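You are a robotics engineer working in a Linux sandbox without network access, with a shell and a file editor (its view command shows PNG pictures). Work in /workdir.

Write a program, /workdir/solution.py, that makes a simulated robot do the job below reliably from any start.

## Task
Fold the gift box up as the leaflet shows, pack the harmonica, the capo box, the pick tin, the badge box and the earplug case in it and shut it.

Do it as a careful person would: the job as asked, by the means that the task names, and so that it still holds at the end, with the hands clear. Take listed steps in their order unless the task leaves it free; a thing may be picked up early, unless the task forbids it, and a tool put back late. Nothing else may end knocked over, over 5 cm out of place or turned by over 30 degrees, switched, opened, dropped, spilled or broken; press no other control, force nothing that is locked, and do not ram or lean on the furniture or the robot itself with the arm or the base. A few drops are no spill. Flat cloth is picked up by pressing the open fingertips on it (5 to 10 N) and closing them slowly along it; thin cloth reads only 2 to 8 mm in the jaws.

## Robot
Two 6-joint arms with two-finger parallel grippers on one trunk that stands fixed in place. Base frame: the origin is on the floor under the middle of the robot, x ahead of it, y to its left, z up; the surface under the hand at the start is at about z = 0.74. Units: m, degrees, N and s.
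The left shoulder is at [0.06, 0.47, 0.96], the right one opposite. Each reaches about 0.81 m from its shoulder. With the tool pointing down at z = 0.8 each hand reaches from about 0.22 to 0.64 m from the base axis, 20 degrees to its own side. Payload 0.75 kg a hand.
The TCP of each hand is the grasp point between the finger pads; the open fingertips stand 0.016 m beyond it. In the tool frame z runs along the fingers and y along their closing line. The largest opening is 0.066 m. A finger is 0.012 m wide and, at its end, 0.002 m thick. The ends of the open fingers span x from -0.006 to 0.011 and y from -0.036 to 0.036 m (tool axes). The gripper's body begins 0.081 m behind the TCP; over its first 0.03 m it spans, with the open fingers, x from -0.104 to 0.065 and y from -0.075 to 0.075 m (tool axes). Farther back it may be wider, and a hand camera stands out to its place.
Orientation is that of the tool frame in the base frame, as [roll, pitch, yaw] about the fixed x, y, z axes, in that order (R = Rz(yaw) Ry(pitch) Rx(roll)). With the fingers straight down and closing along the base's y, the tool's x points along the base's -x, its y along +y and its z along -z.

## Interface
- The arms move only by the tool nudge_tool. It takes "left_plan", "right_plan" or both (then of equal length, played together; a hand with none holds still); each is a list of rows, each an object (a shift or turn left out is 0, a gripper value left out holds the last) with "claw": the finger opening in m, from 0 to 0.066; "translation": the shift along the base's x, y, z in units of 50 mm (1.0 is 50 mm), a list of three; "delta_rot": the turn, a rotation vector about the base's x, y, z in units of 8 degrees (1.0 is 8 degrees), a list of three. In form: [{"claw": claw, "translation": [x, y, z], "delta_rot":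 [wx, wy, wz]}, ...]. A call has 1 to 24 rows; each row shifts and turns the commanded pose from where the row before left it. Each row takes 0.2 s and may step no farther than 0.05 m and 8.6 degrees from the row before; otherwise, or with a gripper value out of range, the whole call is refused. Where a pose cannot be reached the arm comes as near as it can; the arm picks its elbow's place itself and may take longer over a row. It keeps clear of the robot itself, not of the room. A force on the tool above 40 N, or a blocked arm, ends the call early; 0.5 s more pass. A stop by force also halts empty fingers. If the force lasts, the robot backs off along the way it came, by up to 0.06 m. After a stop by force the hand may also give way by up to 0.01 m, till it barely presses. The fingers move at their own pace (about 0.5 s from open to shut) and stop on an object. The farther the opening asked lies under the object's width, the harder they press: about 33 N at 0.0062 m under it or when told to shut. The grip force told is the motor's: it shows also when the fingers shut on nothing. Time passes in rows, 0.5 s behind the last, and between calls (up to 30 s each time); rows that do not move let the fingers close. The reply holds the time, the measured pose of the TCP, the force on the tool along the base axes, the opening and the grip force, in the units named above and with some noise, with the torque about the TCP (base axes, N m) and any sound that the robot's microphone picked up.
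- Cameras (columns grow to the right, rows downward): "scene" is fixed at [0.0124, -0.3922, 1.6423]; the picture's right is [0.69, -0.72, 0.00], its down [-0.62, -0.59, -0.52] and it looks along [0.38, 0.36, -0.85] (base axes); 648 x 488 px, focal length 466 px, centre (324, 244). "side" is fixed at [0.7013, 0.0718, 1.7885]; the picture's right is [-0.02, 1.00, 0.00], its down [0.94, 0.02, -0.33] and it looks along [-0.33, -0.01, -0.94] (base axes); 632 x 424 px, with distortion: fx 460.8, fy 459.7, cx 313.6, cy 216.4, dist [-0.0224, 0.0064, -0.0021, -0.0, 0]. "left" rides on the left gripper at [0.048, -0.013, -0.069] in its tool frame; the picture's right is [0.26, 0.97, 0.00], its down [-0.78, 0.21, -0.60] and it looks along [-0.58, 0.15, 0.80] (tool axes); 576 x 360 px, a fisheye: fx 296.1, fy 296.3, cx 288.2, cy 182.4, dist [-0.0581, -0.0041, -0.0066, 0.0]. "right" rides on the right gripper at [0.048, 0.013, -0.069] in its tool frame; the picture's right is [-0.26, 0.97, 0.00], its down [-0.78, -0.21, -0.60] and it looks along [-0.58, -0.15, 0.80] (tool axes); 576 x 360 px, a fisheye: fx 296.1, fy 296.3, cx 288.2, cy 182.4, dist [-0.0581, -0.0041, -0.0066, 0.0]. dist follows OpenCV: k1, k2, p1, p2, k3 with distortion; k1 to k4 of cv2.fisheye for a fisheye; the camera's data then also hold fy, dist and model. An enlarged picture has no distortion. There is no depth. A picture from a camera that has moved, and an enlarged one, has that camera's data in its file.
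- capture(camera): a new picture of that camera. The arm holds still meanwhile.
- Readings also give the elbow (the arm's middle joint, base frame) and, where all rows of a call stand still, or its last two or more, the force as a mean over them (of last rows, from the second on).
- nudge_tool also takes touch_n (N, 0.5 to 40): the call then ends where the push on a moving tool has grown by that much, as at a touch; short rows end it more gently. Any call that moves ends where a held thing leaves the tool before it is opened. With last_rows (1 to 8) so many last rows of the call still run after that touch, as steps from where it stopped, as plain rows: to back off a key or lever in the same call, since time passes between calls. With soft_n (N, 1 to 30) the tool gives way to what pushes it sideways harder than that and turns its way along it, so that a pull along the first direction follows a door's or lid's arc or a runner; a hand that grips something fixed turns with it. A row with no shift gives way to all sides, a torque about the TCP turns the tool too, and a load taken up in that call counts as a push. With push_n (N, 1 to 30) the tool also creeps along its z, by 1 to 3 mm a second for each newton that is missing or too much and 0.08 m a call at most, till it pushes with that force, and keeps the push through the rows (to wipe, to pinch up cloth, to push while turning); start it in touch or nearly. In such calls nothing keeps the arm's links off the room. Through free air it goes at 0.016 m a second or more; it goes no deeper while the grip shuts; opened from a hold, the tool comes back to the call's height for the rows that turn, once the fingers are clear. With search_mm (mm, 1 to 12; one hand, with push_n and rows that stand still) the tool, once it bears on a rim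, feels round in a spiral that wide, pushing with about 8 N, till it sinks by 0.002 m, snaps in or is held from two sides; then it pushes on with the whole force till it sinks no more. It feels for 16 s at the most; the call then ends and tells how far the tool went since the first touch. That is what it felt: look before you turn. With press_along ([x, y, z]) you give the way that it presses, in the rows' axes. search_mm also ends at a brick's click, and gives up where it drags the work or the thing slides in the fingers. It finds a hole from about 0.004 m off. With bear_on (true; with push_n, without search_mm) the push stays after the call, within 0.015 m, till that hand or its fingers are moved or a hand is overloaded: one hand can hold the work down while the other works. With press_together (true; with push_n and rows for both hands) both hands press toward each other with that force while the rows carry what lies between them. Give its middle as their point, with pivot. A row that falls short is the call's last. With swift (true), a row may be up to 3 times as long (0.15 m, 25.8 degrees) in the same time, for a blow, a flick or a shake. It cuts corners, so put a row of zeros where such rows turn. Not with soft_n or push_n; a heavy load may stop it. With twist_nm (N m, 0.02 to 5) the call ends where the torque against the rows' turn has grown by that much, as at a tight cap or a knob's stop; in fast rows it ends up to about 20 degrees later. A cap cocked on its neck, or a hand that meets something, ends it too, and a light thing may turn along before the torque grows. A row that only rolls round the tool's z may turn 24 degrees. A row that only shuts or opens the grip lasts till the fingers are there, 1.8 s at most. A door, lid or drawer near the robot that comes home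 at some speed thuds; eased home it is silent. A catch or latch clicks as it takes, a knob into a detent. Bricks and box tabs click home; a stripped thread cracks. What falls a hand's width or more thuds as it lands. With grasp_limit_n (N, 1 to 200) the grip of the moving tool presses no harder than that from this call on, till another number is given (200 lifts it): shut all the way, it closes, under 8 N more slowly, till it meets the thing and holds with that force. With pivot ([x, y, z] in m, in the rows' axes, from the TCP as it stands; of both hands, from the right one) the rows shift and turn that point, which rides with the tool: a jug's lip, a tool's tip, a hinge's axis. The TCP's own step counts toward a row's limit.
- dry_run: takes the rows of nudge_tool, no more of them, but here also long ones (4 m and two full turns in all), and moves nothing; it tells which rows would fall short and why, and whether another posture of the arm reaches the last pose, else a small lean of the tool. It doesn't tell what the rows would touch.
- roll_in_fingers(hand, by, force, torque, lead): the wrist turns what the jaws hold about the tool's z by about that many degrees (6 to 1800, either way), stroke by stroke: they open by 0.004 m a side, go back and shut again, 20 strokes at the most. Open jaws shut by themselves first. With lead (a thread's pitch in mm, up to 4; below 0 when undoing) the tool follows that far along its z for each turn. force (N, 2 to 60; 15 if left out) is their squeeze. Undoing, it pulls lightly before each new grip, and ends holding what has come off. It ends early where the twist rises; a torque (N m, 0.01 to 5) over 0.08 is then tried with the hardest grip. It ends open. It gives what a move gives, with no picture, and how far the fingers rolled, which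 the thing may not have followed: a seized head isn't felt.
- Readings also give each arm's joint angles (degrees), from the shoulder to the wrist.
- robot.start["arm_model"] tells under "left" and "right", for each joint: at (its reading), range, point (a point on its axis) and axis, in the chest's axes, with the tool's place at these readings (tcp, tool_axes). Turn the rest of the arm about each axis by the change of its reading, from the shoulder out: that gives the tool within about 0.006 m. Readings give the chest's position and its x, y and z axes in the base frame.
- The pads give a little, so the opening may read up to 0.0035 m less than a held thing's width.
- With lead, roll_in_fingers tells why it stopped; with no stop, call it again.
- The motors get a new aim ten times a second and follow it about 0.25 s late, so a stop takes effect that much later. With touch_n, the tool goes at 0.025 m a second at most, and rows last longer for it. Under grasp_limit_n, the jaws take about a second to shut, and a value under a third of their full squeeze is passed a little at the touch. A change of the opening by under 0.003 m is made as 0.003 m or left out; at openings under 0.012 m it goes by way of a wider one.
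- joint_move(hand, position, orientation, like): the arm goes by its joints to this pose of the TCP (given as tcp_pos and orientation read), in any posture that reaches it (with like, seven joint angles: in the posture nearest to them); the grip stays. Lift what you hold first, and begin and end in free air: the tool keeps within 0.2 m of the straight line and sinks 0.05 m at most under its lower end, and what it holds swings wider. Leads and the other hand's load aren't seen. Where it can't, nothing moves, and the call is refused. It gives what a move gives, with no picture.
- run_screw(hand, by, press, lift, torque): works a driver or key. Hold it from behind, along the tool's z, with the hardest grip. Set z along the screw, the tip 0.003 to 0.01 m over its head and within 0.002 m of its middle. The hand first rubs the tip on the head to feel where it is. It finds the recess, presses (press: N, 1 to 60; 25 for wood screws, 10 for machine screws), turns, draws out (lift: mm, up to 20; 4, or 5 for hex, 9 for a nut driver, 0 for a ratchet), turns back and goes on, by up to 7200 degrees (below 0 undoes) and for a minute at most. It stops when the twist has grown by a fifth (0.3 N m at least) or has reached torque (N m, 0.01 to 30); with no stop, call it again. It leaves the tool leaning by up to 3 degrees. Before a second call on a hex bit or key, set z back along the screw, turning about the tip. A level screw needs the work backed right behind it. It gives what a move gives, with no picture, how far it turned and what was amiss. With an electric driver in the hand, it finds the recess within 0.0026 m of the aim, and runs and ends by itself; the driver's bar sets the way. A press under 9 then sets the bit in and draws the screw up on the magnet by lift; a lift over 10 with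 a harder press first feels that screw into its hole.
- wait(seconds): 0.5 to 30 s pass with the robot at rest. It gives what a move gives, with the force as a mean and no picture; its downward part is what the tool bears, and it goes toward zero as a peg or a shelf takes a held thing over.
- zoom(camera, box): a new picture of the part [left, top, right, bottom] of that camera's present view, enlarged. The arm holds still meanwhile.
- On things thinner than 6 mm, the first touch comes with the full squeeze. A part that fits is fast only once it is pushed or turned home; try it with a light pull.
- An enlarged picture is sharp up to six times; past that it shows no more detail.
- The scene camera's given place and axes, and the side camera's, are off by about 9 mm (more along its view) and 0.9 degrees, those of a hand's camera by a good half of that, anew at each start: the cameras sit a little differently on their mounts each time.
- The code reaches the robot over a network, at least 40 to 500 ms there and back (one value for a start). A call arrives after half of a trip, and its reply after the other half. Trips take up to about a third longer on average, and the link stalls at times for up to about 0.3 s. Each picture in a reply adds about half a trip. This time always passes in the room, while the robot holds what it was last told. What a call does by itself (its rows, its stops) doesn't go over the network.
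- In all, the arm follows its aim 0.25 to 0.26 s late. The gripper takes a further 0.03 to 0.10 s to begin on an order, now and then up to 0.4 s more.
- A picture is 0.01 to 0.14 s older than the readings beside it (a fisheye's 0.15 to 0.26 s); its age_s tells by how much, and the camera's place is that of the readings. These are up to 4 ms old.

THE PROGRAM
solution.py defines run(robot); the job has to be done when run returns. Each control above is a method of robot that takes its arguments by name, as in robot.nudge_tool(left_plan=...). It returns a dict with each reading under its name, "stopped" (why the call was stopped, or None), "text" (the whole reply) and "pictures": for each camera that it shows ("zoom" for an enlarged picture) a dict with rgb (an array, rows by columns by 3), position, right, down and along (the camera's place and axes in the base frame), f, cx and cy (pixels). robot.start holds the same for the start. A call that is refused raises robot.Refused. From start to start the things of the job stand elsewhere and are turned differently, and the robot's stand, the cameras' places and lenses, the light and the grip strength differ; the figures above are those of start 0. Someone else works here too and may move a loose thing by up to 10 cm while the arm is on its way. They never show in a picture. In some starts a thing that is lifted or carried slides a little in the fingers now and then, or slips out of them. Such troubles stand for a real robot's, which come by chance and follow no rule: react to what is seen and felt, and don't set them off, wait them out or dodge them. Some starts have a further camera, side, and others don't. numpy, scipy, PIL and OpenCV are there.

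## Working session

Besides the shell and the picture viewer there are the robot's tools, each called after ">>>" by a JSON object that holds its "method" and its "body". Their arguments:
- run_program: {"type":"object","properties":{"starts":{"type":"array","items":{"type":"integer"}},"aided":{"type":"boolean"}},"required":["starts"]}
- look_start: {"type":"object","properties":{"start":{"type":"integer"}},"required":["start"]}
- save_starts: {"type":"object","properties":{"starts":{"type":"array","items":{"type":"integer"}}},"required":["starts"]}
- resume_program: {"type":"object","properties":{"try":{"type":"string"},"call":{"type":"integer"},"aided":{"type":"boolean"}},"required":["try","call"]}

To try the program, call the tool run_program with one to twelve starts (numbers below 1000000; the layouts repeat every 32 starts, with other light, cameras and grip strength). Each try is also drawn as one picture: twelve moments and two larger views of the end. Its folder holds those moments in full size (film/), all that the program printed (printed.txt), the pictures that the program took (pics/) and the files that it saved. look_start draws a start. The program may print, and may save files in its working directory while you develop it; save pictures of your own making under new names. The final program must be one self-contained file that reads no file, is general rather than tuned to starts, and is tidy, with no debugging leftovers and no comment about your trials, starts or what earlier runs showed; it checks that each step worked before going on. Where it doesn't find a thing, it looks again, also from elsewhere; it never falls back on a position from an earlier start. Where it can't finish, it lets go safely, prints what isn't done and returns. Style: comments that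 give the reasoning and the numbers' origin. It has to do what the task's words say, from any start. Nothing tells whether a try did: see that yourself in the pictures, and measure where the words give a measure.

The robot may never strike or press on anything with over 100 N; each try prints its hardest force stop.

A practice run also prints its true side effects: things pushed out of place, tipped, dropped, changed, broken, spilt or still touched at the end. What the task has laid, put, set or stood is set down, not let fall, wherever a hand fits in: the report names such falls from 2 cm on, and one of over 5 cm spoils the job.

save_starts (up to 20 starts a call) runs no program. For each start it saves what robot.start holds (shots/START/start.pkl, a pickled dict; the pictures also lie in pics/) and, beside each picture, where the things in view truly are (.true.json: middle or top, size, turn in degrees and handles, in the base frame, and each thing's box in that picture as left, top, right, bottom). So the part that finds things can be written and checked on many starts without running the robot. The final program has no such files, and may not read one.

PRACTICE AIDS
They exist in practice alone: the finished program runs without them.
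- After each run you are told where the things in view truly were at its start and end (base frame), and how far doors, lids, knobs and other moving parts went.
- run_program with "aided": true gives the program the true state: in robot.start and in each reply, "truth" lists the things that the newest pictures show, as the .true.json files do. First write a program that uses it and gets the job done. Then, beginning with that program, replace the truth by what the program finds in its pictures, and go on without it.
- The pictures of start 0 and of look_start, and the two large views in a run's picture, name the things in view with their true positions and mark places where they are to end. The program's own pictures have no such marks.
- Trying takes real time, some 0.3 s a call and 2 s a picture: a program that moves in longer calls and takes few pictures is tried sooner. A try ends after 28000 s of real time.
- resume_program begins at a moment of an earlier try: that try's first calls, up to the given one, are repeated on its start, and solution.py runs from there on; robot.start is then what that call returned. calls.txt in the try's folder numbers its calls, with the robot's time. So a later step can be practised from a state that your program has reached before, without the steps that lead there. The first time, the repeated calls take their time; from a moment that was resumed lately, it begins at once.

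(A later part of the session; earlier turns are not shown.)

```bash
cd /workdir && cat src/a_geometry.py src/b_motion.py
```

```text
"""Folds a roll-end gift box, packs five things into it and shuts it.

The hand cameras do all the measuring. The flat blank serves as their calibration target, and a hinged model of it is
fitted to the pictures before and after each fold. Card springs back, so every crease that has to stay by itself is
bent well past its angle. One hand holds the light box down while the other folds.

Poses are 4x4 matrices in metres and angles are in degrees. Places on the box are in millimetres in the box's own axes:
the origin is under the middle of its floor, +y points to the lid, +x away from the robot and +z up.
"""
from itertools import cycle, product

import cv2
import numpy as np
from scipy.optimize import least_squares
from scipy.spatial.transform import Rotation

TABLE = 0.74
UP = np.array([0, 0, 1.0])


class Trouble(Exception):
    """A move was cut short, or a check found that a step did not work."""


# ---------------------------------------------------------------------------------------------------------- geometry

def unit(v):
    return np.asarray(v, float) / np.linalg.norm(v)


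def cos_sin(angle):
    return np.cos(np.radians(angle)), np.sin(np.radians(angle))


def turn(vector):
    """The rotation matrix of a rotation vector."""
    return cv2.Rodrigues(np.radians(np.asarray(vector, float)))[0]


def turn_vector(R):
    return np.degrees(Rotation.from_matrix(R).as_rotvec())


def pose(position=(0, 0, 0), R=np.eye(3)):
    T = np.eye(4)
    T[:3, :3], T[:3, 3] = R, position
    return T


def inverse(T):
    return pose(-T[:3, :3].T @ T[:3, 3], T[:3, :3].T)


def apply(T, points):
    return np.asarray(points) @ T[:3, :3].T + T[:3, 3]


def about(point, vector):
    """A turn about an axis through the point."""
    R = turn(vector)
    return pose(np.asarray(point) - R @ point, R)


def on_table(x, y, yaw):
    return pose((x, y, TABLE), turn(UP * yaw))


def heading(v):
    return np.degrees(np.arctan2(v[1], v[0]))


def blend(A, B, share):
    R = turn(turn_vector(B[:3, :3] @ A[:3, :3].T) * share) @ A[:3, :3]
    return pose(A[:3, 3] + (B - A)[:3, 3] * share, R)


def apart(A, B):
    """The distance and the angle between two poses."""
    return np.linalg.norm((A - B)[:3, 3]), np.linalg.norm(turn_vector(B[:3, :3] @ A[:3, :3].T))


def pointing(azimuth, lean, spin=0):
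    """The fingers down, leaning out toward the azimuth and spun about themselves."""
    return turn(UP * azimuth) @ turn([0, -lean, 0]) @ np.diag([-1.0, 1, -1]) @ turn(UP * spin)


# -------------------------------------------------------------------------------------------------------- kinematics

# The links are those of robot.start["arm_model"]: the upper arm is 0.3 m with a 0.06 m offset at the elbow.
UPPER_ARM, CRANK, FOREARM, HAND = np.hypot(0.06, 0.3), np.degrees(np.arctan2(0.06, 0.3)), 0.3, 0.1997
SIDE = {'left': 1, 'right': -1}
SHOULDER = {hand: np.array([0.06, 0.47 * side, 0.96]) for hand, side in SIDE.items()}
SENSE = {'left': np.array([-1, 1, 1, -1, 1, -1.0]), 'right': np.ones(6)}
LOWEST, HIGHEST = np.array([-170, -100, 4, -170, -100, -170]), np.array([170, 67, 175, 170, 121, 170])


def chain(hand, q):
    """The TCP's pose, the six joint axes and a point on each."""
    a = q * SENSE[hand]
    shoulder, waist = SHOULDER[hand], turn(UP * a[0])
    elbow = shoulder + waist @ turn([0, a[1] + CRANK, 0])[:, 2] * UPPER_ARM
    forearm = waist @ turn([0, a[1] + a[2], 0])
    wrist = elbow + forearm[:, 2] * FOREARM
    rolled = forearm @ turn(UP * a[3])
    R = rolled @ turn([0, a[4], 0]) @ turn(UP * a[5])
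    axes = np.array([UP, waist[:, 1], waist[:, 1], forearm[:, 2], rolled[:, 1], R[:, 2]]) * SENSE[hand][:, None]
    return pose(wrist + R[:, 2] * HAND, R), axes, np.array([shoulder, shoulder, elbow, wrist, wrist, wrist])


def forward(hand, q):
    return chain(hand, q)[0]


def joints_for(hand, T, near=None):
    """The elbow-up joint angles for a TCP pose, with the wrist as near as possible to `near`; None if too far."""
    wrist = T[:3, 3] - T[:3, 2] * HAND - SHOULDER[hand]
    d = np.linalg.norm(wrist)
    if d > UPPER_ARM + FOREARM - 1e-4:
        return None
    rise, inner, elbow = np.degrees(np.arccos([wrist[2] / d,
                                               (UPPER_ARM ** 2 + d * d - FOREARM ** 2) / (2 * UPPER_ARM * d),
                                               (UPPER_ARM ** 2 + FOREARM ** 2 - d * d) / (2 * UPPER_ARM * FOREARM)]))
    a = [heading(wrist), rise - inner - CRANK, 180 - elbow + CRANK]
    M = (turn(UP * a[0]) @ turn([0, a[1] + a[2], 0])).T @ T[:3, :3]
    a += [heading(M[:, 2]), np.degrees(np.arccos(np.clip(M[2, 2], -1, 1))), heading([-M[2, 0], M[2, 1]])]
    q = np.array(a) * SENSE[hand]
    if near is None:
        return q
    flipped = q * [1, 1, 1, 1, -1, 1] + [0, 0, 0, 180, 0, 180]
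    return min((near + (c - near + 180) % 360 - 180 for c in (q, flipped)), key=lambda c: abs(c - near).sum())


def gravity(hand, q):
    """The joint torques from the links' own weight; the masses (kg) are estimates for a light arm of this size."""
    T, axes, at = chain(hand, q)
    links = [(1, 0.79, at[1] + (at[2] - at[1]) * 0.7), (2, 0.32, at[2] + (at[4] - at[2]) * 0.35),
             (3, 0.41, at[2] + (at[4] - at[2]) * 0.85), (4, 0.12, apply(T, [0, 0, -0.155])),
             (5, 0.85, apply(T, [-0.02, 0, -0.1]))]
    return sum((axes * np.cross(middle - at, -9.81 * mass * UP)).sum(1) * (np.arange(6) <= last)
               for last, mass, middle in links)


# ----------------------------------------------------------------------------------------------------------- pictures

class Picture:
    """A picture with its lens and its camera's pose T."""

    def __init__(self, data):
        self.rgb = data['rgb']
        axes = np.array([data['right'], data['down'], data['along']]).T
        self.T = pose(data['position'], Rotation.from_matrix(axes).as_matrix())
        self.focal = np.array([data['f'], data.get('fy', data['f'])])
        self.centre = np.array([data['cx'], data['cy']])
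        self.k = np.array(data.get('dist', np.zeros(5)), float)
        self.fisheye = data.get('model') == 'fisheye'
        self.smooth = cv2.GaussianBlur(self.rgb.astype('f'), (0, 0), 0.8)
        self.colour = colours(self.smooth)

    def spread(self, angle):
        k, a2 = self.k, angle * angle
        return 1 + a2 * (k[0] + a2 * (k[1] + a2 * (k[2] + a2 * k[3])))

    def project(self, points, T=None):
        Q = apply(inverse(self.T if T is None else T), points)
        if self.fisheye:
            r = np.hypot(Q[..., 0], Q[..., 1]) + 1e-12
            angle = np.minimum(np.arctan2(r, Q[..., 2]), 1.35)
            return Q[..., :2] * (angle * self.spread(angle) / r)[..., None] * self.focal + self.centre
        # The fixed cameras only give a first guess, so their slight distortion is left out.
        return Q[..., :2] / np.maximum(Q[..., 2:], 1e-3) * self.focal + self.centre

    def rays(self, pixels, T=None):
        """The directions, in the base's axes, in which pixels of a hand camera look."""
        m = (pixels - self.centre) / self.focal
        angle = r = np.linalg.norm(m, axis=-1, keepdims=True) + 1e-12
        for _ in range(12):
            angle = np.minimum(r / self.spread(angle), 1.35)
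        return np.concatenate([m * np.sin(angle) / r, np.cos(angle)], -1) @ (self.T if T is None else T)[:3, :3].T

    def sample(self, layer, pixels):
        pixels = pixels.astype('f')
        return cv2.remap(layer.astype('f'), pixels[..., 0], pixels[..., 1], cv2.INTER_LINEAR)


def colours(image):
    """Masks of the colours that matter. They are told from the table's wood by the logarithms of red over green and
    blue over green, which shade and a camera's colour cast leave alone. The bounds lie midway between the materials:
    card (0.7, 0.2), orange (0.4, -0.45), yellow (0, -0.8), green (-0.5, 0.05), blue (-0.4, 0.6), steel (-0.1, 0.27)."""
    red, green, blue = np.log(image + 6).transpose(2, 0, 1)
    a, b = red - green, blue - green
    woody = (a > 0.03) & (a < 0.32) & (b > -0.55) & (b < -0.21) & (green > 4.1)
    wood = [np.median(c[woody]) for c in (a, b, green)] if woody.sum() > 500 else (0.18, -0.37, 5.0)
    a, b = a - wood[0], b - wood[1]
    dark = (np.log(image.max(2) + 6) < wood[2] - 0.95) & (a > -0.45) & (a < 0.7)  # strong colours show even in shade
    found = {'card': (a > 0.42) & (b > -0.08), 'orange': (a > 0.25) & (b < -0.15),
             'yellow': (abs(a) < 0.2) & (b < -0.3), 'green': (a < -0.2) & (b < -0.9 * a), 'blue': (a < -0.1) & (b > 0.38),
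             'pale': (a > -0.22) & (a < 0.02) & (b > 0.13) & (b < 0.4), 'wood': np.hypot(a - 0.01, b) < 0.1,
             'brass': (a > 0.04) & (a < 0.35) & (a - b > 0.17) & (b < 0)}
    return {'dark': dark, **{name: mask & ~dark for name, mask in found.items()}}


GRID = 0.002  # the cell of the maps of the table, which cover the arms' whole reach on it
CELLS = np.stack(np.meshgrid(np.arange(0.1, 0.86, GRID), np.arange(-0.7, 0.7, GRID), indexing='ij'), -1)


def cells(points):
    index = np.clip(np.round((np.asarray(points)[..., :2] - CELLS[0, 0]) / GRID), 0, np.array(CELLS.shape[:2]) - 1)
    return tuple(np.moveaxis(index.astype('i'), -1, 0))


def painted(polygons, margin=0):
    """A map of the polygons, widened by a margin in mm."""
    mask = np.zeros(CELLS.shape[:2], np.uint8)
    for polygon in polygons:
        cv2.fillPoly(mask, [np.array(cells(polygon)).T[:, ::-1].copy()], 1)
    return cv2.dilate(mask, cv2.getStructuringElement(cv2.MORPH_ELLIPSE, (2 * int(margin / GRID / 1e3) + 1,) * 2)) > 0


def from_above(picture, layer, height=0.0):
    """A layer of the picture as a map of the plane at this height over the table."""
    points = np.dstack([CELLS, np.full(CELLS.shape[:2], TABLE + height)])
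    return picture.sample(layer, picture.project(points))


def best_match(evidence, polygons, yaws, rim):
    """Where on a map the polygons have the most evidence inside and the least in a rim round them: score, x, y, yaw."""
    half = int(np.linalg.norm(np.concatenate(polygons), axis=1).max() / GRID) + rim + 1
    best = (-np.inf, 0, 0, 0)
    for yaw in yaws:
        inside = np.zeros((2 * half + 1,) * 2, np.uint8)
        for polygon in polygons:
            cv2.fillPoly(inside, [np.round(polygon @ turn(UP * yaw)[:2, :2].T / GRID + half).astype('i')[:, ::-1]], 1)
        around = cv2.dilate(inside, np.ones((2 * rim + 1,) * 2, np.uint8)) - inside
        kernel = (inside / inside.sum() - around / around.sum()) / 2
        score = cv2.filter2D(evidence, -1, kernel.astype('f'), borderType=cv2.BORDER_CONSTANT)
        cell = np.unravel_index(score.argmax(), score.shape)
        best = max(best, (score[cell], *CELLS[cell], yaw))
    return best


def climb(score, x, steps):
    """Maximises a score that is not smooth by trying steps up and down each variable, halving them three times."""
    x, best = np.array(x, float), score(np.array(x, float))
    for scale in (1, 1 / 2, 1 / 4, 1 / 8):
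        for _ in range(8):
            before = best
            for step in np.r_[np.diag(steps), -np.diag(steps)] * scale:
                if (value := score(x + step)) > best:
                    x, best = x + step, value
            if best == before:
                break
    return x, best


# ------------------------------------------------------------------------------------------------------------ motion

OPEN = 66  # mm
TIPS = 0.016  # the fingertips' distance beyond the TCP
EASY_STRETCH = 0.56  # with the wrist farther from the shoulder, joint friction reads nearly as the 40 N force stop

# How each soft joint trails its command, from its readings at rest: degrees per N m of the arm's weight, degrees of
# play, and degrees per N m of a push at the tool. The first two are only first guesses and are learnt on the way.
SAG = np.array([0, 0.17, 0.08, 0.9, 0.5, 0])
PLAY = np.array([0.21, 1.1, 0.54, 0.12, 0.37, 0.26])
GIVE = np.array([0.33, 0.17, 0.17, 0.7, 0.7, 3.0])

# Points on the gripper's rail, its two cameras and its motor, in tool axes from the fingertips (mm).
BODY = np.array([point for xs, ys, zs in [((-22, 22), range(-75, 76, 25), (-97, -127)),
                                          ((-104, -75, -45), (-22, 22), (-104, -151)),
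                                          ((40, 65), (-30, 0, 30), (-78, -116)),
                                          ((-35, 35), (-35, 35), (-150, -186))] for point in product(xs, ys, zs)]) / 1e3


def finger_point(side, outer, back, gap, edge):
    """A point of a finger in tool axes from the tips (mm), `back` behind them. The tip is 10 by 1.9 mm, and the
    slopes are those of its four faces as the hand camera shows them."""
    x = 5 + 0.18 * back if edge > 0 else -5 - 0.376 * back
    return np.array([x, side * (gap / 2 + (1.9 + 0.47 * back if outer else 0.106 * back)), -back])


def gripper(gap):
    """Points all over the gripper at this opening."""
    fingers = [finger_point(side, outer, back, gap, edge)
               for side, outer, back, edge in product((1, -1), (0, 1), range(0, 61, 6), (1, -1))]
    return np.r_[np.array(fingers) / 1e3, BODY]


class Arm:
    """An arm's readings and calibration, and the commands that bring its fingertips where they are wanted."""

    def __init__(self, hand, start):
        self.hand = hand
        self.read(start)
        self.zero = np.zeros(6)  # the joints' zero errors
        self.tool = pose(UP * TIPS)  # the point midway between the fingertips, from the TCP
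        self.camera = inverse(self.reading) @ Picture(start['pictures'][hand]).T
        self.aim = self.q.copy()  # the joint readings that the last move aimed at
        self.ordered = self.q - SAG * gravity(hand, self.q)
        self.command = forward(hand, self.ordered)
        self.sure = True  # whether the command above is known to be the robot's
        self.way = np.zeros(6)  # the side of its play that each joint lies on, -1 to 1
        self.lag = np.stack([np.zeros(6), SAG, -PLAY], 1)
        self.doubt = np.array([np.diag([0.3, 0.3 * sag, 0.3 * play]) ** 2 for sag, play in zip(SAG, PLAY)])
        self.leftover = np.zeros((3, 6))
        self.force, self.contact = np.zeros(3), np.zeros(3)  # the push that is kept up, and where on the tool

    def read(self, reply):
        told = np.delete(reply[self.hand + '_joint angles'], 2)
        self.reading = pose(reply[self.hand + '_tcp_pos'],
                            Rotation.from_euler('xyz', reply[self.hand + '_orientation'], degrees=True).as_matrix())
        q = joints_for(self.hand, self.reading, told)  # the pose is told more finely than the angles
        self.q = told if q is None or abs(q - told).max() > 0.6 else q
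        self.gap = reply[self.hand + '_finger_gap'] * 1e3

    def restart(self):
        """After a stop, or a row that fell short, the robot commands about what keeps the hand where it is."""
        self.aim, self.ordered = self.q.copy(), self.q - (self.lag * self.causes(self.q)).sum(1)
        self.command, self.force, self.sure = forward(self.hand, self.ordered), np.zeros(3), False

    def at(self, q):
        return forward(self.hand, q + self.zero) @ self.tool

    def now(self):
        return self.at(self.q)

    def goal(self):
        return self.at(self.aim)

    def stretch(self, T):
        return np.linalg.norm(apply(T @ inverse(self.tool), -UP * HAND) - SHOULDER[self.hand])

    def joints(self, T, near=None):
        q = joints_for(self.hand, T @ inverse(self.tool), None if near is None else near + self.zero)
        return q - self.zero if q is not None and ((q - self.zero > LOWEST) & (q - self.zero < HIGHEST)).all() else None

    def solve(self, T, near=None):
        q = self.joints(T, near)
        if q is None:
            raise Trouble(f'the {self.hand} hand cannot reach {T[:3, 3].round(3)}')
        return q

    def line(self, goals, step=0.03, angle=7):
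        """A joint path along straight lines through the goals."""
        path = [self.aim]
        for goal in goals:
            T = self.at(path[-1])
            count = max(1, int(np.ceil(max(np.divide(apart(T, goal), (step, angle))) - 1e-6)))
            for i in range(count):
                path.append(self.solve(blend(T, goal, (i + 1) / count), path[-1]))
        return path[1:]

    def swing(self, goal, step=0.04):
        """A joint path that takes the tips straight to the goal and lets the wrist turn the way its limits allow."""
        start, end = self.aim, self.solve(goal)
        poses = [self.at(q) for q in np.linspace(start, end, 9)]
        count = 8 * max(max(np.divide(apart(a, b), (step, 7.5))) for a, b in zip(poses, poses[1:]))
        count = int(max(count, abs(end - start).max() / 12)) + 1
        path = []
        for share in np.arange(1, count + 1) / count:
            q = start + (end - start) * share
            T = pose(poses[0][:3, 3] + (goal - poses[0])[:3, 3] * share, self.at(q)[:3, :3])
            straight = self.joints(T, q)
            path.append(q if straight is None or abs(straight - q).max() > 40 else straight)
        return path

    def causes(self, q):
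        return np.stack([np.ones(6), gravity(self.hand, q), self.way], 1)

    def order(self, q, force):
        """Aims at the readings q: orders the joints beyond them by their lag and by what the push will bend them."""
        self.way, self.aim = np.clip(self.way + (q - self.aim) / 0.12, -1, 1), q
        if force[2] < -5:
            self.way[1] = 1  # a push down takes up the shoulder's play
        _, axes, points = chain(self.hand, q)
        load = (axes * np.cross(apply(self.at(q), self.contact) - points, force)).sum(1)
        error, way, where = self.leftover  # what the model missed at the last stop still holds near there
        near = np.exp(-(((q - where) / [15, 15, 15, 50, 50, 50]) ** 2).sum()) * np.clip(way * self.way, 0, 1)
        self.ordered = q - (self.lag * self.causes(q)).sum(1) - error * near + GIVE * load
        return forward(self.hand, self.ordered)

    def learn(self):
        """Updates each joint's lag by recursive least squares from where it came to rest in free air."""
        causes = self.causes(self.q)
        if not self.sure:
            self.ordered = self.q - (self.lag * causes).sum(1)
            self.command, self.sure = forward(self.hand, self.ordered), True
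        for j, error in enumerate(self.q - self.ordered - (self.lag * causes).sum(1)):
            self.doubt[j][0, 0] += 0.01 ** 2
            gain = self.doubt[j] @ causes[j] / (causes[j] @ self.doubt[j] @ causes[j] + 0.25 ** 2)
            self.lag[j] += gain * error
            self.doubt[j] -= np.outer(gain, causes[j] @ self.doubt[j])
        self.leftover = np.array([self.q - self.ordered - (self.lag * causes).sum(1), self.way, self.q])


class Rig:
    """Both arms, and the calls to the robot."""

    def __init__(self, robot):
        self.robot = robot
        self.arms = {hand: Arm(hand, robot.start) for hand in SIDE}
        self.clicks = 0

    def call(self, name, **arguments):
        try:
            reply = getattr(self.robot, name)(**arguments)
        except self.robot.Refused as refusal:
            for arm in self.arms.values():
                arm.aim = arm.q.copy()
            raise Trouble(str(refusal)) from None
        if 'left_tcp_pos' in reply:
            for arm in self.arms.values():
                arm.read(reply)
        self.clicks += sum(line.count('click') for line in reply['text'].split('\n') if line.startswith('heard'))
        if reply.get('stopped'):
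            # A stop resets both hands' commands, so a hand that was only holding the box has to press anew.
            holding = {arm: (arm.aim, arm.force) for hand, arm in self.arms.items() if arm.force.any()
                       and f'({hand} hand)' not in reply['stopped'] and hand + '_plan' not in arguments}
            for arm in self.arms.values():
                arm.restart()
            for arm, (q, force) in holding.items():
                self.play({arm: [q] * 3}, force={arm: force})
        return reply

    def play(self, paths, claw=None, force=None, free=False, **options):
        """Plays joint paths together. `claw` gives openings in mm (one, or one a row) and `force` the push that is to
        have built up by the end. After a move through free air the arms learn their lag."""
        count = max(map(len, paths.values()))
        paths = {arm: np.array([arm.aim, *path]) for arm, path in paths.items()}
        forces = {arm: np.linspace(arm.force, (force or {}).get(arm, arm.force), count + 1) for arm in paths}
        plans = {arm: [] for arm in paths}
        for i in range(1, count + 1):
            goals = {}
            for arm, path in paths.items():
                q = np.array([np.interp(i / count, np.linspace(0, 1, len(path)), joint) for joint in path.T])
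                arm.force = forces[arm][i]
                goals[arm] = arm.order(q, arm.force)
            split = int(max(max(np.divide(apart(arm.command, T), (0.049, 8.4))) for arm, T in goals.items())) + 1
            for arm, T in goals.items():
                row = {'translation': ((T - arm.command)[:3, 3] / 0.05 / split).tolist(),
                       'delta_rot': (turn_vector(T[:3, :3] @ arm.command[:3, :3].T) / 8 / split).tolist()}
                opening = (claw or {}).get(arm)
                if opening is not None:
                    row['claw'] = float(np.clip(opening[i - 1] if np.ndim(opening) else opening, 0, OPEN) / 1e3)
                plans[arm] += [row] * split
                arm.command = T
        for i in range(0, max(map(len, plans.values())), 24):
            reply = self.call('nudge_tool', **{arm.hand + '_plan': plan[i:i + 24] for arm, plan in plans.items()},
                              **options)
            if reply['stopped']:
                raise Trouble(reply['stopped'])
            if 'out of reach' in reply['text']:
                for arm in paths:
                    arm.restart()
                raise Trouble('a pose is out of reach')
        for arm in paths:
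            if free and not arm.force.any():
                arm.learn()

    def move(self, arm, path, claw=None, force=None, free=False):
        self.play({arm: path}, {arm: claw}, None if force is None else {arm: force}, free)

    def line(self, arm, *goals, step=0.03, angle=7, **more):
        self.move(arm, arm.line(goals, step, angle), **more)

    def push(self, arm, newtons, rows=3):
        """Presses down where the hand is."""
        self.move(arm, [arm.aim] * rows, force=-newtons * UP)

    def settle(self, arm):
        """Takes up what is left of the lag after a move through free air."""
        for _ in range(2):
            if apart(arm.now(), arm.goal())[0] > 0.0015:
                short = arm.aim - arm.q
                arm.way = np.where(abs(short) > 0.15, np.sign(short), arm.way)
                self.move(arm, [arm.aim], free=True)

    def claw(self, arm, opening, limit=200):
        row = {'claw': float(np.clip(opening, 0, OPEN) / 1e3)}
        self.call('nudge_tool', **{arm.hand + '_plan': [row]}, grasp_limit_n=limit)

    def wait(self, seconds):
        self.call('wait', seconds=seconds)

    def capture(self, camera):
        return Picture(self.call('capture', camera=camera)['pictures'][camera])

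    def view(self, arm):
        """A hand camera's picture with its calibrated pose. The picture is up to 0.26 s old, hence the pause."""
        self.wait(0.5)
        if not arm.force.any():
            arm.learn()
        picture = self.capture(arm.hand)
        picture.T = forward(arm.hand, arm.q + arm.zero) @ arm.camera
        return picture
```

```bash
cd /workdir && cat src/c_blank.py src/d_things.py
```

```text
# ------------------------------------------------------------------------------------------------- the box's model

def mirrored(outline):
    return [(-x, y) for x, y in outline[::-1]]


def symmetric(outline):
    return outline + mirrored(outline)


# The flat blank as measured in enlarged pictures (mm). The card is 3 mm thick and bends about its middle layer.
# name: the panel that it hangs on, a point of its crease, the axis about which it folds up, its outline
CARD = 3
SIDE_WALL = [(96.5, -74), (149.6, -74), (149.6, 74), (96.5, 74)]
BACK_EAR = [(100, 73.3), (147.8, 73.3), (147.8, 113.6), (137.7, 133.3), (100, 133.3)]
FRONT_EAR = [(x, -y) for x, y in BACK_EAR[::-1]]
WING = [(91.8, 136.5), (94, 136.6), (101, 138.3), (110, 143.8), (119.3, 154), (128, 167.5), (137.2, 185.4),
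        (137.2, 248.6), (91.8, 266.9)]
TAB = [(37.6, -191.3), (68.6, -191.3), (71.3, -188.2), (35, -188.2)]
PANELS = {
    'floor': (None, None, None, symmetric([(96.5, -76.5), (96.5, 76.5)])),
    'far side': ('floor', (96.5, 0), (0, -1), SIDE_WALL),
    'near side': ('floor', (-96.5, 0), (0, 1), mirrored(SIDE_WALL)),
    'far front ear': ('far side', (0, -73.3), (-1, 0), FRONT_EAR),
    'near front ear': ('near side', (0, -73.3), (-1, 0), mirrored(FRONT_EAR)),
    'far back ear': ('far side', (0, 73.3), (1, 0), BACK_EAR),
    'near back ear': ('near side', (0, 73.3), (1, 0), mirrored(BACK_EAR)),
    'front': ('floor', (0, -76.5), (-1, 0), symmetric([(98.2, -131), (98.2, -76.5)])),
    'top': ('front', (0, -129.5), (-1, 0), symmetric([(94, -136.4), (94, -129.5)])),
    'inner': ('top', (0, -136.4), (-1, 0), symmetric([(90.7, -188.2), (94, -136.4)])),
    'far tab': ('inner', (0, 0), (1, 0), TAB),
    'near tab': ('inner', (0, 0), (1, 0), mirrored(TAB)),
    'back': ('floor', (0, 76.5), (1, 0), symmetric([(96.7, 76.5), (96.7, 130.3)])),
    'lid': ('back', (0, 129.6), (1, 0), symmetric([(93, 129.6), (93, 273.6)])),
    'far wing': ('lid', (91.8, 0), (0, -1), WING),
    'near wing': ('lid', (-91.8, 0), (0, 1), mirrored(WING)),
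    'flap': ('lid', (0, 272.7), (1, 0), symmetric([(87.5, 272.7), (75.7, 318)])),
}
OUTLINES = {name: np.array(panel[3]) / 1e3 for name, panel in PANELS.items()}
NEAR, FAR = -1, 1
WHICH = {NEAR: 'near ', FAR: 'far '}


def prism(outline):
    """A panel's bounding planes (normal, offset), and points every 4 mm along its rim with their outward normals."""
    edges = np.roll(outline, -1, 0) - outline
    lengths = np.linalg.norm(edges, axis=1)
    normals = np.c_[edges[:, 1], -edges[:, 0], 0 * lengths] / lengths[:, None]
    planes = np.r_[np.c_[normals, (normals[:, :2] * outline).sum(1)], [[0, 0, 1, CARD / 1e3], [0, 0, -1, 0]]]
    rim = [np.r_[corner + edge * t / length, 0, normal]
           for corner, edge, length, normal in zip(outline, edges, lengths, normals) if length > 0.006
           for t in np.linspace(0.002, length - 0.002, max(2, int(length / 0.004)))]
    return planes, np.array(rim)


PRISMS = {name: prism(outline) for name, outline in OUTLINES.items()}


class Box:
    """The box's pose T and the angle of each crease (0 is flat). T is a mirror image if the lid lies to the right."""

    def __init__(self, T=np.eye(4), angle=None):
        self.T, self.angle = T, {**dict.fromkeys(PANELS, 0.0), **(angle or {})}

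    @staticmethod
    def lying(x, y, yaw):
        T = on_table(x, y, yaw)
        return Box(T @ np.diag([np.sign(T[0, 0]), 1, 1, 1]))

    def changed(self, shift=(0, 0, 0), angle=None):
        """The box slid by x and y (mm) and turned on the table, with some creases at other angles."""
        T = pose([shift[0] / 1e3, shift[1] / 1e3, 0]) @ about(self.T[:3, 3], UP * shift[2]) @ self.T
        return Box(T, {**self.angle, **(angle or {})})

    def frames(self):
        """For each panel, the pose that takes its points in the flat blank to where they are now."""
        frames = {None: self.T}
        for name, (parent, point, axis, _) in PANELS.items():
            frames[name] = frames[parent]
            if self.angle[name]:
                frames[name] = frames[name] @ about(np.r_[point, CARD / 2] / 1e3, np.r_[axis, 0] * self.angle[name])
        del frames[None]
        return frames

    def place(self, panels, points):
        frames = np.array(list(self.frames().values()))[panels]
        return np.einsum('nij,nj->ni', frames[:, :3, :3], points) + frames[:, :3, 3]

    def outlines(self):
        return [apply(frame, np.c_[OUTLINES[name], 0 * OUTLINES[name][:, 0]]) for name, frame in self.frames().items()]

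    def relief(self):
        """A map of how high the card reaches within 24 mm of each cell."""
        heights = np.zeros(CELLS.shape[:2], 'f')
        for name, frame in self.frames().items():
            rim = apply(frame, PRISMS[name][1][:, :3])
            points = np.concatenate(np.linspace(rim, rim.mean(0), 8))
            np.maximum.at(heights, cells(points), points[:, 2])
        return cv2.dilate(heights, cv2.getStructuringElement(cv2.MORPH_ELLIPSE, (25, 25)))

    def clearance(self, points):
        """About how far the nearest of the points is from the card."""
        return min((apply(inverse(frame), points) @ PRISMS[name][0][:, :3].T - PRISMS[name][0][:, 3]).max(1).min()
                   for name, frame in self.frames().items())

    def covers(self, eye, rays):
        """Which of the rays from the eye meet the card."""
        met = np.zeros(len(rays), bool)
        for name, frame in self.frames().items():
            planes = PRISMS[name][0]
            normals = planes[:, :3] @ frame[:3, :3].T
            slope = rays @ normals.T + 1e-12
            distance = (planes[:, 3] - normals @ (eye - frame[:3, 3])) / slope
            met |= np.where(slope < 0, distance, 0).max(1) < np.where(slope > 0, distance, 9).min(1)
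        return met

    def silhouette(self, picture, T):
        """Points of the silhouette as seen from T: their panel, place in the flat blank, pixel and outward normal."""
        parts = []
        for i, (name, frame) in enumerate(self.frames().items()):
            rim, eye = PRISMS[name][1], apply(inverse(frame), T[:3, 3])
            edge_seen = ((eye - rim[:, :3]) * rim[:, 3:]).sum(1) > 0
            for z, outward, face_seen in ((CARD / 1e3, UP, eye[2] > CARD / 1e3), (0, -UP, eye[2] < 0)):
                flat, normal = np.split(rim[edge_seen != face_seen] + [0, 0, z, 0, 0, 0], 2, axis=1)
                parts.append((np.full(len(flat), i), flat, apply(frame, flat),
                              np.cross(UP, normal) @ frame[:3, :3].T, (normal + outward) @ frame[:3, :3].T))
        panels, flat, points, along, outward = map(np.concatenate, zip(*parts))
        pixels = picture.project(points, T)
        normals = edge_normals(picture.project(points + along * 1e-4, T) - pixels,
                               picture.project(points + outward * 1e-4, T) - pixels)
        ok = (pixels > 3).all(1) & (pixels < np.array(picture.rgb.shape[1::-1]) - 4).all(1)
        ok &= (points - T[:3, 3]) @ T[:3, 2] > 0.02
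        for beyond in (1, 5):
            ok[ok] = ~self.covers(T[:3, 3], picture.rays(pixels[ok] + normals[ok] * beyond, T))
        return panels[ok], flat[ok], pixels[ok], normals[ok]

    def agreement(self, picture, T):
        """The pixels where card is both expected and seen, less those where it is expected and table is seen."""
        if 'evidence' not in picture.colour:
            picture.colour['evidence'] = card_evidence(picture)[::2, ::2]
        mask = np.zeros(picture.colour['evidence'].shape, np.uint8)
        for name, frame in self.frames().items():
            for z in (0, CARD / 1e3):
                rim = apply(frame, PRISMS[name][1][:, :3] + UP * z)
                cv2.fillPoly(mask, [np.round(picture.project(rim, T) * 8).astype('i')], 1, shift=4)
        return float(picture.colour['evidence'][mask > 0].sum())


def card_evidence(picture):
    return (picture.colour['card'] * 1.0 - picture.colour['wood']).astype('f')


def edge_normals(along, outward):
    normals = along[:, ::-1] * [1, -1] / (np.linalg.norm(along, axis=1, keepdims=True) + 1e-12)
    return normals * np.sign((outward * normals).sum(1))[:, None]


def across(pixels, normals, reach):
    """Half-pixel steps along the normals, and the pixels there."""
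    steps = np.arange(-reach, reach + 0.1, 0.5)
    return steps, pixels[:, None] + steps[:, None] * normals[:, None]


def strongest(rise, steps):
    """Where each row of brightness rises peaks, and whether the peak stands out of the grain (4 grey levels)."""
    k, rows = np.clip(rise.argmax(1), 1, rise.shape[1] - 2), np.arange(len(rise))
    a, b, c = rise[rows, k - 1], rise[rows, k], rise[rows, k + 1]
    offset = steps[k] + np.clip((a - c) / np.minimum(a - 2 * b + c, -1e-6) / 4, -0.25, 0.25)
    return offset[:, None], (b >= a) & (b >= c) & (b > 4)


def card_edges(picture, pixels, normals, reach):
    """The nearby points where red card gives way to something light; the green channel shows that step best."""
    r, g, b = picture.smooth.transpose(2, 0, 1)
    steps, spots = across(pixels, normals, reach + 5)
    green = picture.sample(g, spots)
    red = picture.sample((g < 0.55 * r) & (b < 0.65 * r) & (r > 35) & ~picture.colour['orange'], spots) > 0.5
    light = picture.sample((g > 0.64 * r) & (g > 0.45 * np.percentile(g, 90)), spots) > 0.5
    rise = (green[:, 11:-9] - green[:, 9:-11]) * (red[:, :-20] | red[:, 4:-16]) * light[:, 16:-4]
    offset, ok = strongest(rise, steps[10:-10])
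    return pixels + offset * normals, ok


def find_blank(pictures):
    """The flat blank's rough pose from all the pictures together, and the quality of the match (1 at best)."""
    total = sum(from_above(picture, card_evidence(picture)) for picture in pictures)
    seen = sum(from_above(picture, abs(card_evidence(picture))) for picture in pictures)
    evidence, outlines = (total / (seen + 0.1)).astype('f'), list(OUTLINES.values())
    yaw = best_match(evidence, outlines, range(0, 360, 6), rim=12)[3]
    quality, *place = best_match(evidence, outlines, yaw + np.arange(-4, 5), rim=12)
    return Box.lying(*place), quality


def fit_box(box, picture, names, anchor):
    """Slides the box and turns the named creases till the model lies on the picture. The first, wide search goes by
    the red area, the second by its edges. Gives the box and the share of the edge points that fit."""
    def changed(start, x):
        return start.changed(x[:3], {name: start.angle[name] + d for name, d in zip(names, x[3:])})

    def coarse(x):  # the penalty keeps what the picture does not show at its expected value
        return changed(box, x).agreement(picture, picture.T) - 2 * (abs(x) * ([1, 1, 2] + [0.3] * len(names))).sum()

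    start = changed(box, climb(coarse, np.zeros(3 + len(names)), [12, 12, 4] + [24] * len(names))[0])

    def eye(x):
        return picture.T @ pose(x[-6:-3] / 1e3, turn(x[-3:]))

    def misfit(x):
        e = ((picture.project(changed(start, x).place(panels, flat), eye(x)) - found) * normals).sum(1)
        e /= max(reach / 6, 0.7)
        return np.r_[np.sign(e) * np.sqrt(np.log1p(e * e)), x / spread]

    # The calibrated camera may still be out by some 0.7 mm and 0.25 degrees.
    spread = np.r_[8, 8, 3, [12] * len(names), [0.7] * 3, [0.25] * 3]
    x = np.zeros(len(spread))
    for reach in (16, 10, 6, 3):
        panels, flat, pixels, normals = changed(start, x).silhouette(picture, eye(x))
        found, ok = card_edges(picture, pixels, normals, reach) if len(pixels) else (pixels, np.zeros(0, bool))
        if ok.sum() < 25:
            return box, 0.0
        panels, flat, found, normals = panels[ok], flat[ok], found[ok], normals[ok]
        result = least_squares(misfit, x, xtol=1e-4, ftol=1e-4, x_scale=spread)
        x = result.x
    # What the fit blamed on the camera holds for the fingers too, so the box is told as it lies from them.
    slip = apply(picture.T @ inverse(eye(x)), anchor) - anchor
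    return changed(start, x).changed([*slip[:2] * 1e3, 0]), (abs(result.fun[:-len(x)]) < 1.25).mean()


# ------------------------------------------------------------------------------------------------------- calibration

def camera_from_blank(picture, box):
    """The camera's pose as the flat blank's outline tells it, the point that it was turned about and the covariance."""
    hub = apply(picture.T, [0, 0, 0.1])

    def eye(x):
        return pose(x[:3]) @ about(hub, x[3:]) @ picture.T

    def misfit(x):
        return np.r_[((picture.project(points, eye(x)) - found) * normals).sum(1) / max(reach / 6, 0.5),
                     x[:3] / 0.03, x[3:] / 7]

    x = np.zeros(6)
    x[[0, 1, 5]] = climb(lambda v: box.agreement(picture, eye(np.r_[v[:2], 0, 0, 0, v[2]])) - 500 * abs(v[:2]).sum(),
                         np.zeros(3), [0.016, 0.016, 3])[0]
    for reach in (40, 28, 16, 8, 4, 3):
        panels, flat, pixels, normals = box.silhouette(picture, eye(x))
        found, ok = card_edges(picture, pixels, normals, reach) if len(pixels) else (pixels, np.zeros(0, bool))
        if ok.sum() < 50:
            return None
        points, found, normals = box.place(panels, flat)[ok], found[ok], normals[ok]
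        result = least_squares(misfit, x, loss='cauchy', x_scale=[1e-3] * 3 + [0.3] * 3, xtol=1e-4)
        x = result.x
    if (abs(result.fun[:-6]) < 1.4).mean() < 0.8:
        return None
    return eye(x), hub, np.linalg.inv(result.jac.T @ result.jac)


def camera_from_fingers(pictures, gap, guess):
    """The camera's pose as seen from the fingertips, from the outline of the dark fingers in the pictures' mean."""
    points, along, inside = [], [], []
    for side in (1, -1):
        for a, b, count in (((1, 1, 1), (1, 25, 1), 16), ((0, 0, 1), (0, 0, -1), 12), ((0, 1, -1), (0, 30, -1), 16)):
            a, b = (finger_point(side, outer, back, gap * 1e3 - 0.4, edge) / 1e3 for outer, back, edge in (a, b))
            points += list(np.linspace(a, b, count) if count == 16 else np.linspace(a, b, count + 2)[1:-1])
            along += [(b - a) * 0.01] * count
            inside += [[0, side * (gap / 2 + 0.003), -0.012]] * count
    points, picture = np.array(points), pictures[0]
    bright = np.mean([p.smooth[..., 0] for p in pictures], 0)

    def eye(x):
        return pose(x[:3]) @ about(guess[:3, 3], x[3:]) @ guess

    def misfit(x):  # the camera is told better in angle than in place, so the angle is kept stiff at first
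        return np.r_[((picture.project(points, eye(x)) - found) * normals).sum(1)[ok] / max(reach / 6, 0.5),
                     x[:3] / 0.01, x[3:] / (0.5 if reach < 10 else 0.05)]

    x = np.zeros(6)
    for reach in (35, 25, 15, 8, 4, 3):
        pixels = picture.project(points, eye(x))
        normals = edge_normals(picture.project(points + along, eye(x)) - pixels,
                               pixels - picture.project(inside, eye(x)))
        steps, spots = across(pixels, normals, reach + 1)
        profile = picture.sample(bright, spots)
        offset, ok = strongest(profile[:, 2:] - profile[:, :-2], steps[1:-1])
        found = pixels + offset * normals
        result = least_squares(misfit, x, loss='cauchy', x_scale=[1e-3] * 3 + [0.3] * 3)
        x = result.x
    return eye(x), (abs(result.fun[:-6]) < 1.5).sum() / len(points)


def calibrate(shots, box, mounts):
    """Finds the blank's pose, the joints' zero errors and the cameras' mounts that explain all the shots at once.
    A shot is the hand, its joint readings and what camera_from_blank gave; `mounts` are the mounts as told."""
    def unpack(x):
        T = pose(UP * x[2] / 1e3) @ box.changed(x[[0, 1, 3]]).T
        return T, {hand: (np.r_[v[:5], 0], pose(v[5:8] / 1e3) @ mounts[hand] @ pose(R=turn(v[8:])))
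                   for hand, v in zip(mounts, x[4:].reshape(-1, 11))}

    def misfit(x):
        T, arms = unpack(x)
        rows = []
        for (hand, q, camera, hub, _), weight in zip(shots, weights):
            error = box.T @ inverse(T) @ forward(hand, q + arms[hand][0]) @ arms[hand][1] @ inverse(camera)
            rows += list(weight @ np.r_[apply(error, hub) - hub, turn_vector(error[:3, :3])])
        return np.r_[rows, x / spread] / 2

    # Play in the joints adds some 0.5 mm and 0.12 degrees to each shot's own uncertainty.
    weights = [np.linalg.cholesky(np.linalg.inv(shot[4] + np.diag([0.0005] * 3 + [0.12] * 3) ** 2)).T for shot in shots]
    spread = np.r_[20, 20, 1, 3, np.tile([3] * 5 + [12] * 3 + [3] * 3, len(mounts))]
    return unpack(least_squares(misfit, np.zeros(len(spread)), loss='soft_l1').x)


# ----------------------------------------------------------------------------------------------- the things to pack

# name: length, width and height in mm; the colours that it shows; those of its print and glare, which decide nothing
THINGS = {
    'harmonica': ((102, 27, 20), ('pale', 'brass'), ('yellow',)),
    'capo box': ((82, 36, 20), ('green',), ('pale',)),
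    'pick tin': ((56, 40, 18), ('yellow',), ('pale', 'brass')),
    'badge box': ((72, 34, 18), ('blue',), ('pale',)),
    'earplug case': ((42, 42, 20), ('orange',), ('pale', 'brass')),
}


class Thing:
    """One of the things, lying at x, y with its length along yaw. The size (mm) tells which face is down."""

    def __init__(self, name, x, y, yaw, size=None, floor=0.0):
        self.name, self.size, self.floor = name, np.array(THINGS[name][0] if size is None else size), floor
        self.T = pose(UP * floor) @ on_table(x, y, yaw)
        self.xy, self.yaw = np.array([x, y]), yaw
        self.round = name == 'earplug case' and self.size[0] == self.size[1]

    def moved(self, x, y, yaw):
        return Thing(self.name, x, y, yaw, self.size, self.floor)

    def footprint(self, margin=0):
        """Its outline in its own axes."""
        corners = np.array(cos_sin(np.arange(0, 360, 20))).T if self.round else [(1, 1), (-1, 1), (-1, -1), (1, -1)]
        return np.array(corners) * (self.size[:2] / 2 + margin) / 1e3

    def corners(self, margin=0):
        outline = self.footprint(margin)
        return apply(self.T, [[x, y, z] for z in (0, self.size[2] / 1e3) for x, y in outline])

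    def outline(self, margin=0):
        return self.corners(margin)[:len(self.footprint())]

    def clearance(self, points):
        x, y, z = abs(apply(inverse(self.T), points)).T
        beyond = [np.hypot(x, y) - self.size[0] / 2e3] if self.round else [x - self.size[0] / 2e3, y - self.size[1] / 2e3]
        return np.max([*beyond, z - self.size[2] / 1e3], 0).min()


def likeness(picture, name):
    """+1 where the picture has the thing's colours, -1 where it has others, 0 where it is dark (fingers, print)."""
    _, own, neutral = THINGS[name]
    colour = picture.colour
    layer = np.where(sum(colour[c] for c in ('wood', 'card', 'green', 'blue', 'yellow', 'orange', 'pale')), -1.0, 0.0)
    layer[sum(colour[c] for c in neutral) > 0] = 0
    layer[sum(colour[c] for c in own) > 0] = 1
    # Pale patches far longer than any of the things are the leaflet, the floor or a wall.
    count, patches, stats, _ = cv2.connectedComponentsWithStats(
        cv2.morphologyEx(colour['pale'].astype(np.uint8), cv2.MORPH_OPEN, np.ones((3, 3), np.uint8)))
    for i in 1 + np.flatnonzero(stats[1:count, cv2.CC_STAT_AREA] > 150):
        rays = picture.rays(np.argwhere(patches == i)[::7, ::-1])
        spots = rays[:, :2] * (picture.T[2, 3] - TABLE - 0.02) / np.maximum(-rays[:, 2:], 0.1)
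        if np.ptp(spots, axis=0).max() > 0.16:
            layer[patches == i] = -1
    return layer.astype('f')


def fit_thing(picture, thing, layer):
    """Slides and turns the thing till its silhouette covers its colours; also gives how well it does (1 at best)."""
    def silhouette(x, margin=0):
        hull = cv2.convexHull(picture.project(thing.moved(*x).corners(margin)).astype('f'))
        return cv2.fillConvexPoly(np.zeros(layer.shape, np.uint8), np.round(hull * 16).astype('i'), 1, shift=4)

    def score(x):
        inside = silhouette(x)
        return cv2.mean(layer, inside)[0] - cv2.mean(layer, silhouette(x, 7) - inside)[0]

    x, best = climb(score, [*thing.xy, thing.yaw], [0.006, 0.006, 8])
    pixels = picture.project(thing.moved(*x).corners())
    whole = (pixels > 0).all() and (pixels < layer.shape[::-1]).all()
    return thing.moved(*x), best / 2 * whole


def find_thing(picture, name, region, floor=0.0, tumbled=False):
    """The best match for a thing within a region of the table's map, and its quality. A thing that has fallen may
    lie on its side."""
    length, width, height = THINGS[name][0]
    layer = likeness(picture, name)
    fits = []
    for size in [(length, width, height), (length, height, width)][:1 + tumbled]:
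        thing = Thing(name, 0, 0, 0, size, floor)
        evidence = np.where(region, from_above(picture, layer, floor + size[2] / 2e3), -1).astype('f')
        _, *x = best_match(evidence, [thing.footprint(2)], [0] if thing.round else range(0, 180, 12), rim=4)
        fits.append(fit_thing(picture, thing.moved(*x), layer))
    return max(fits, key=lambda fit: fit[1])
```

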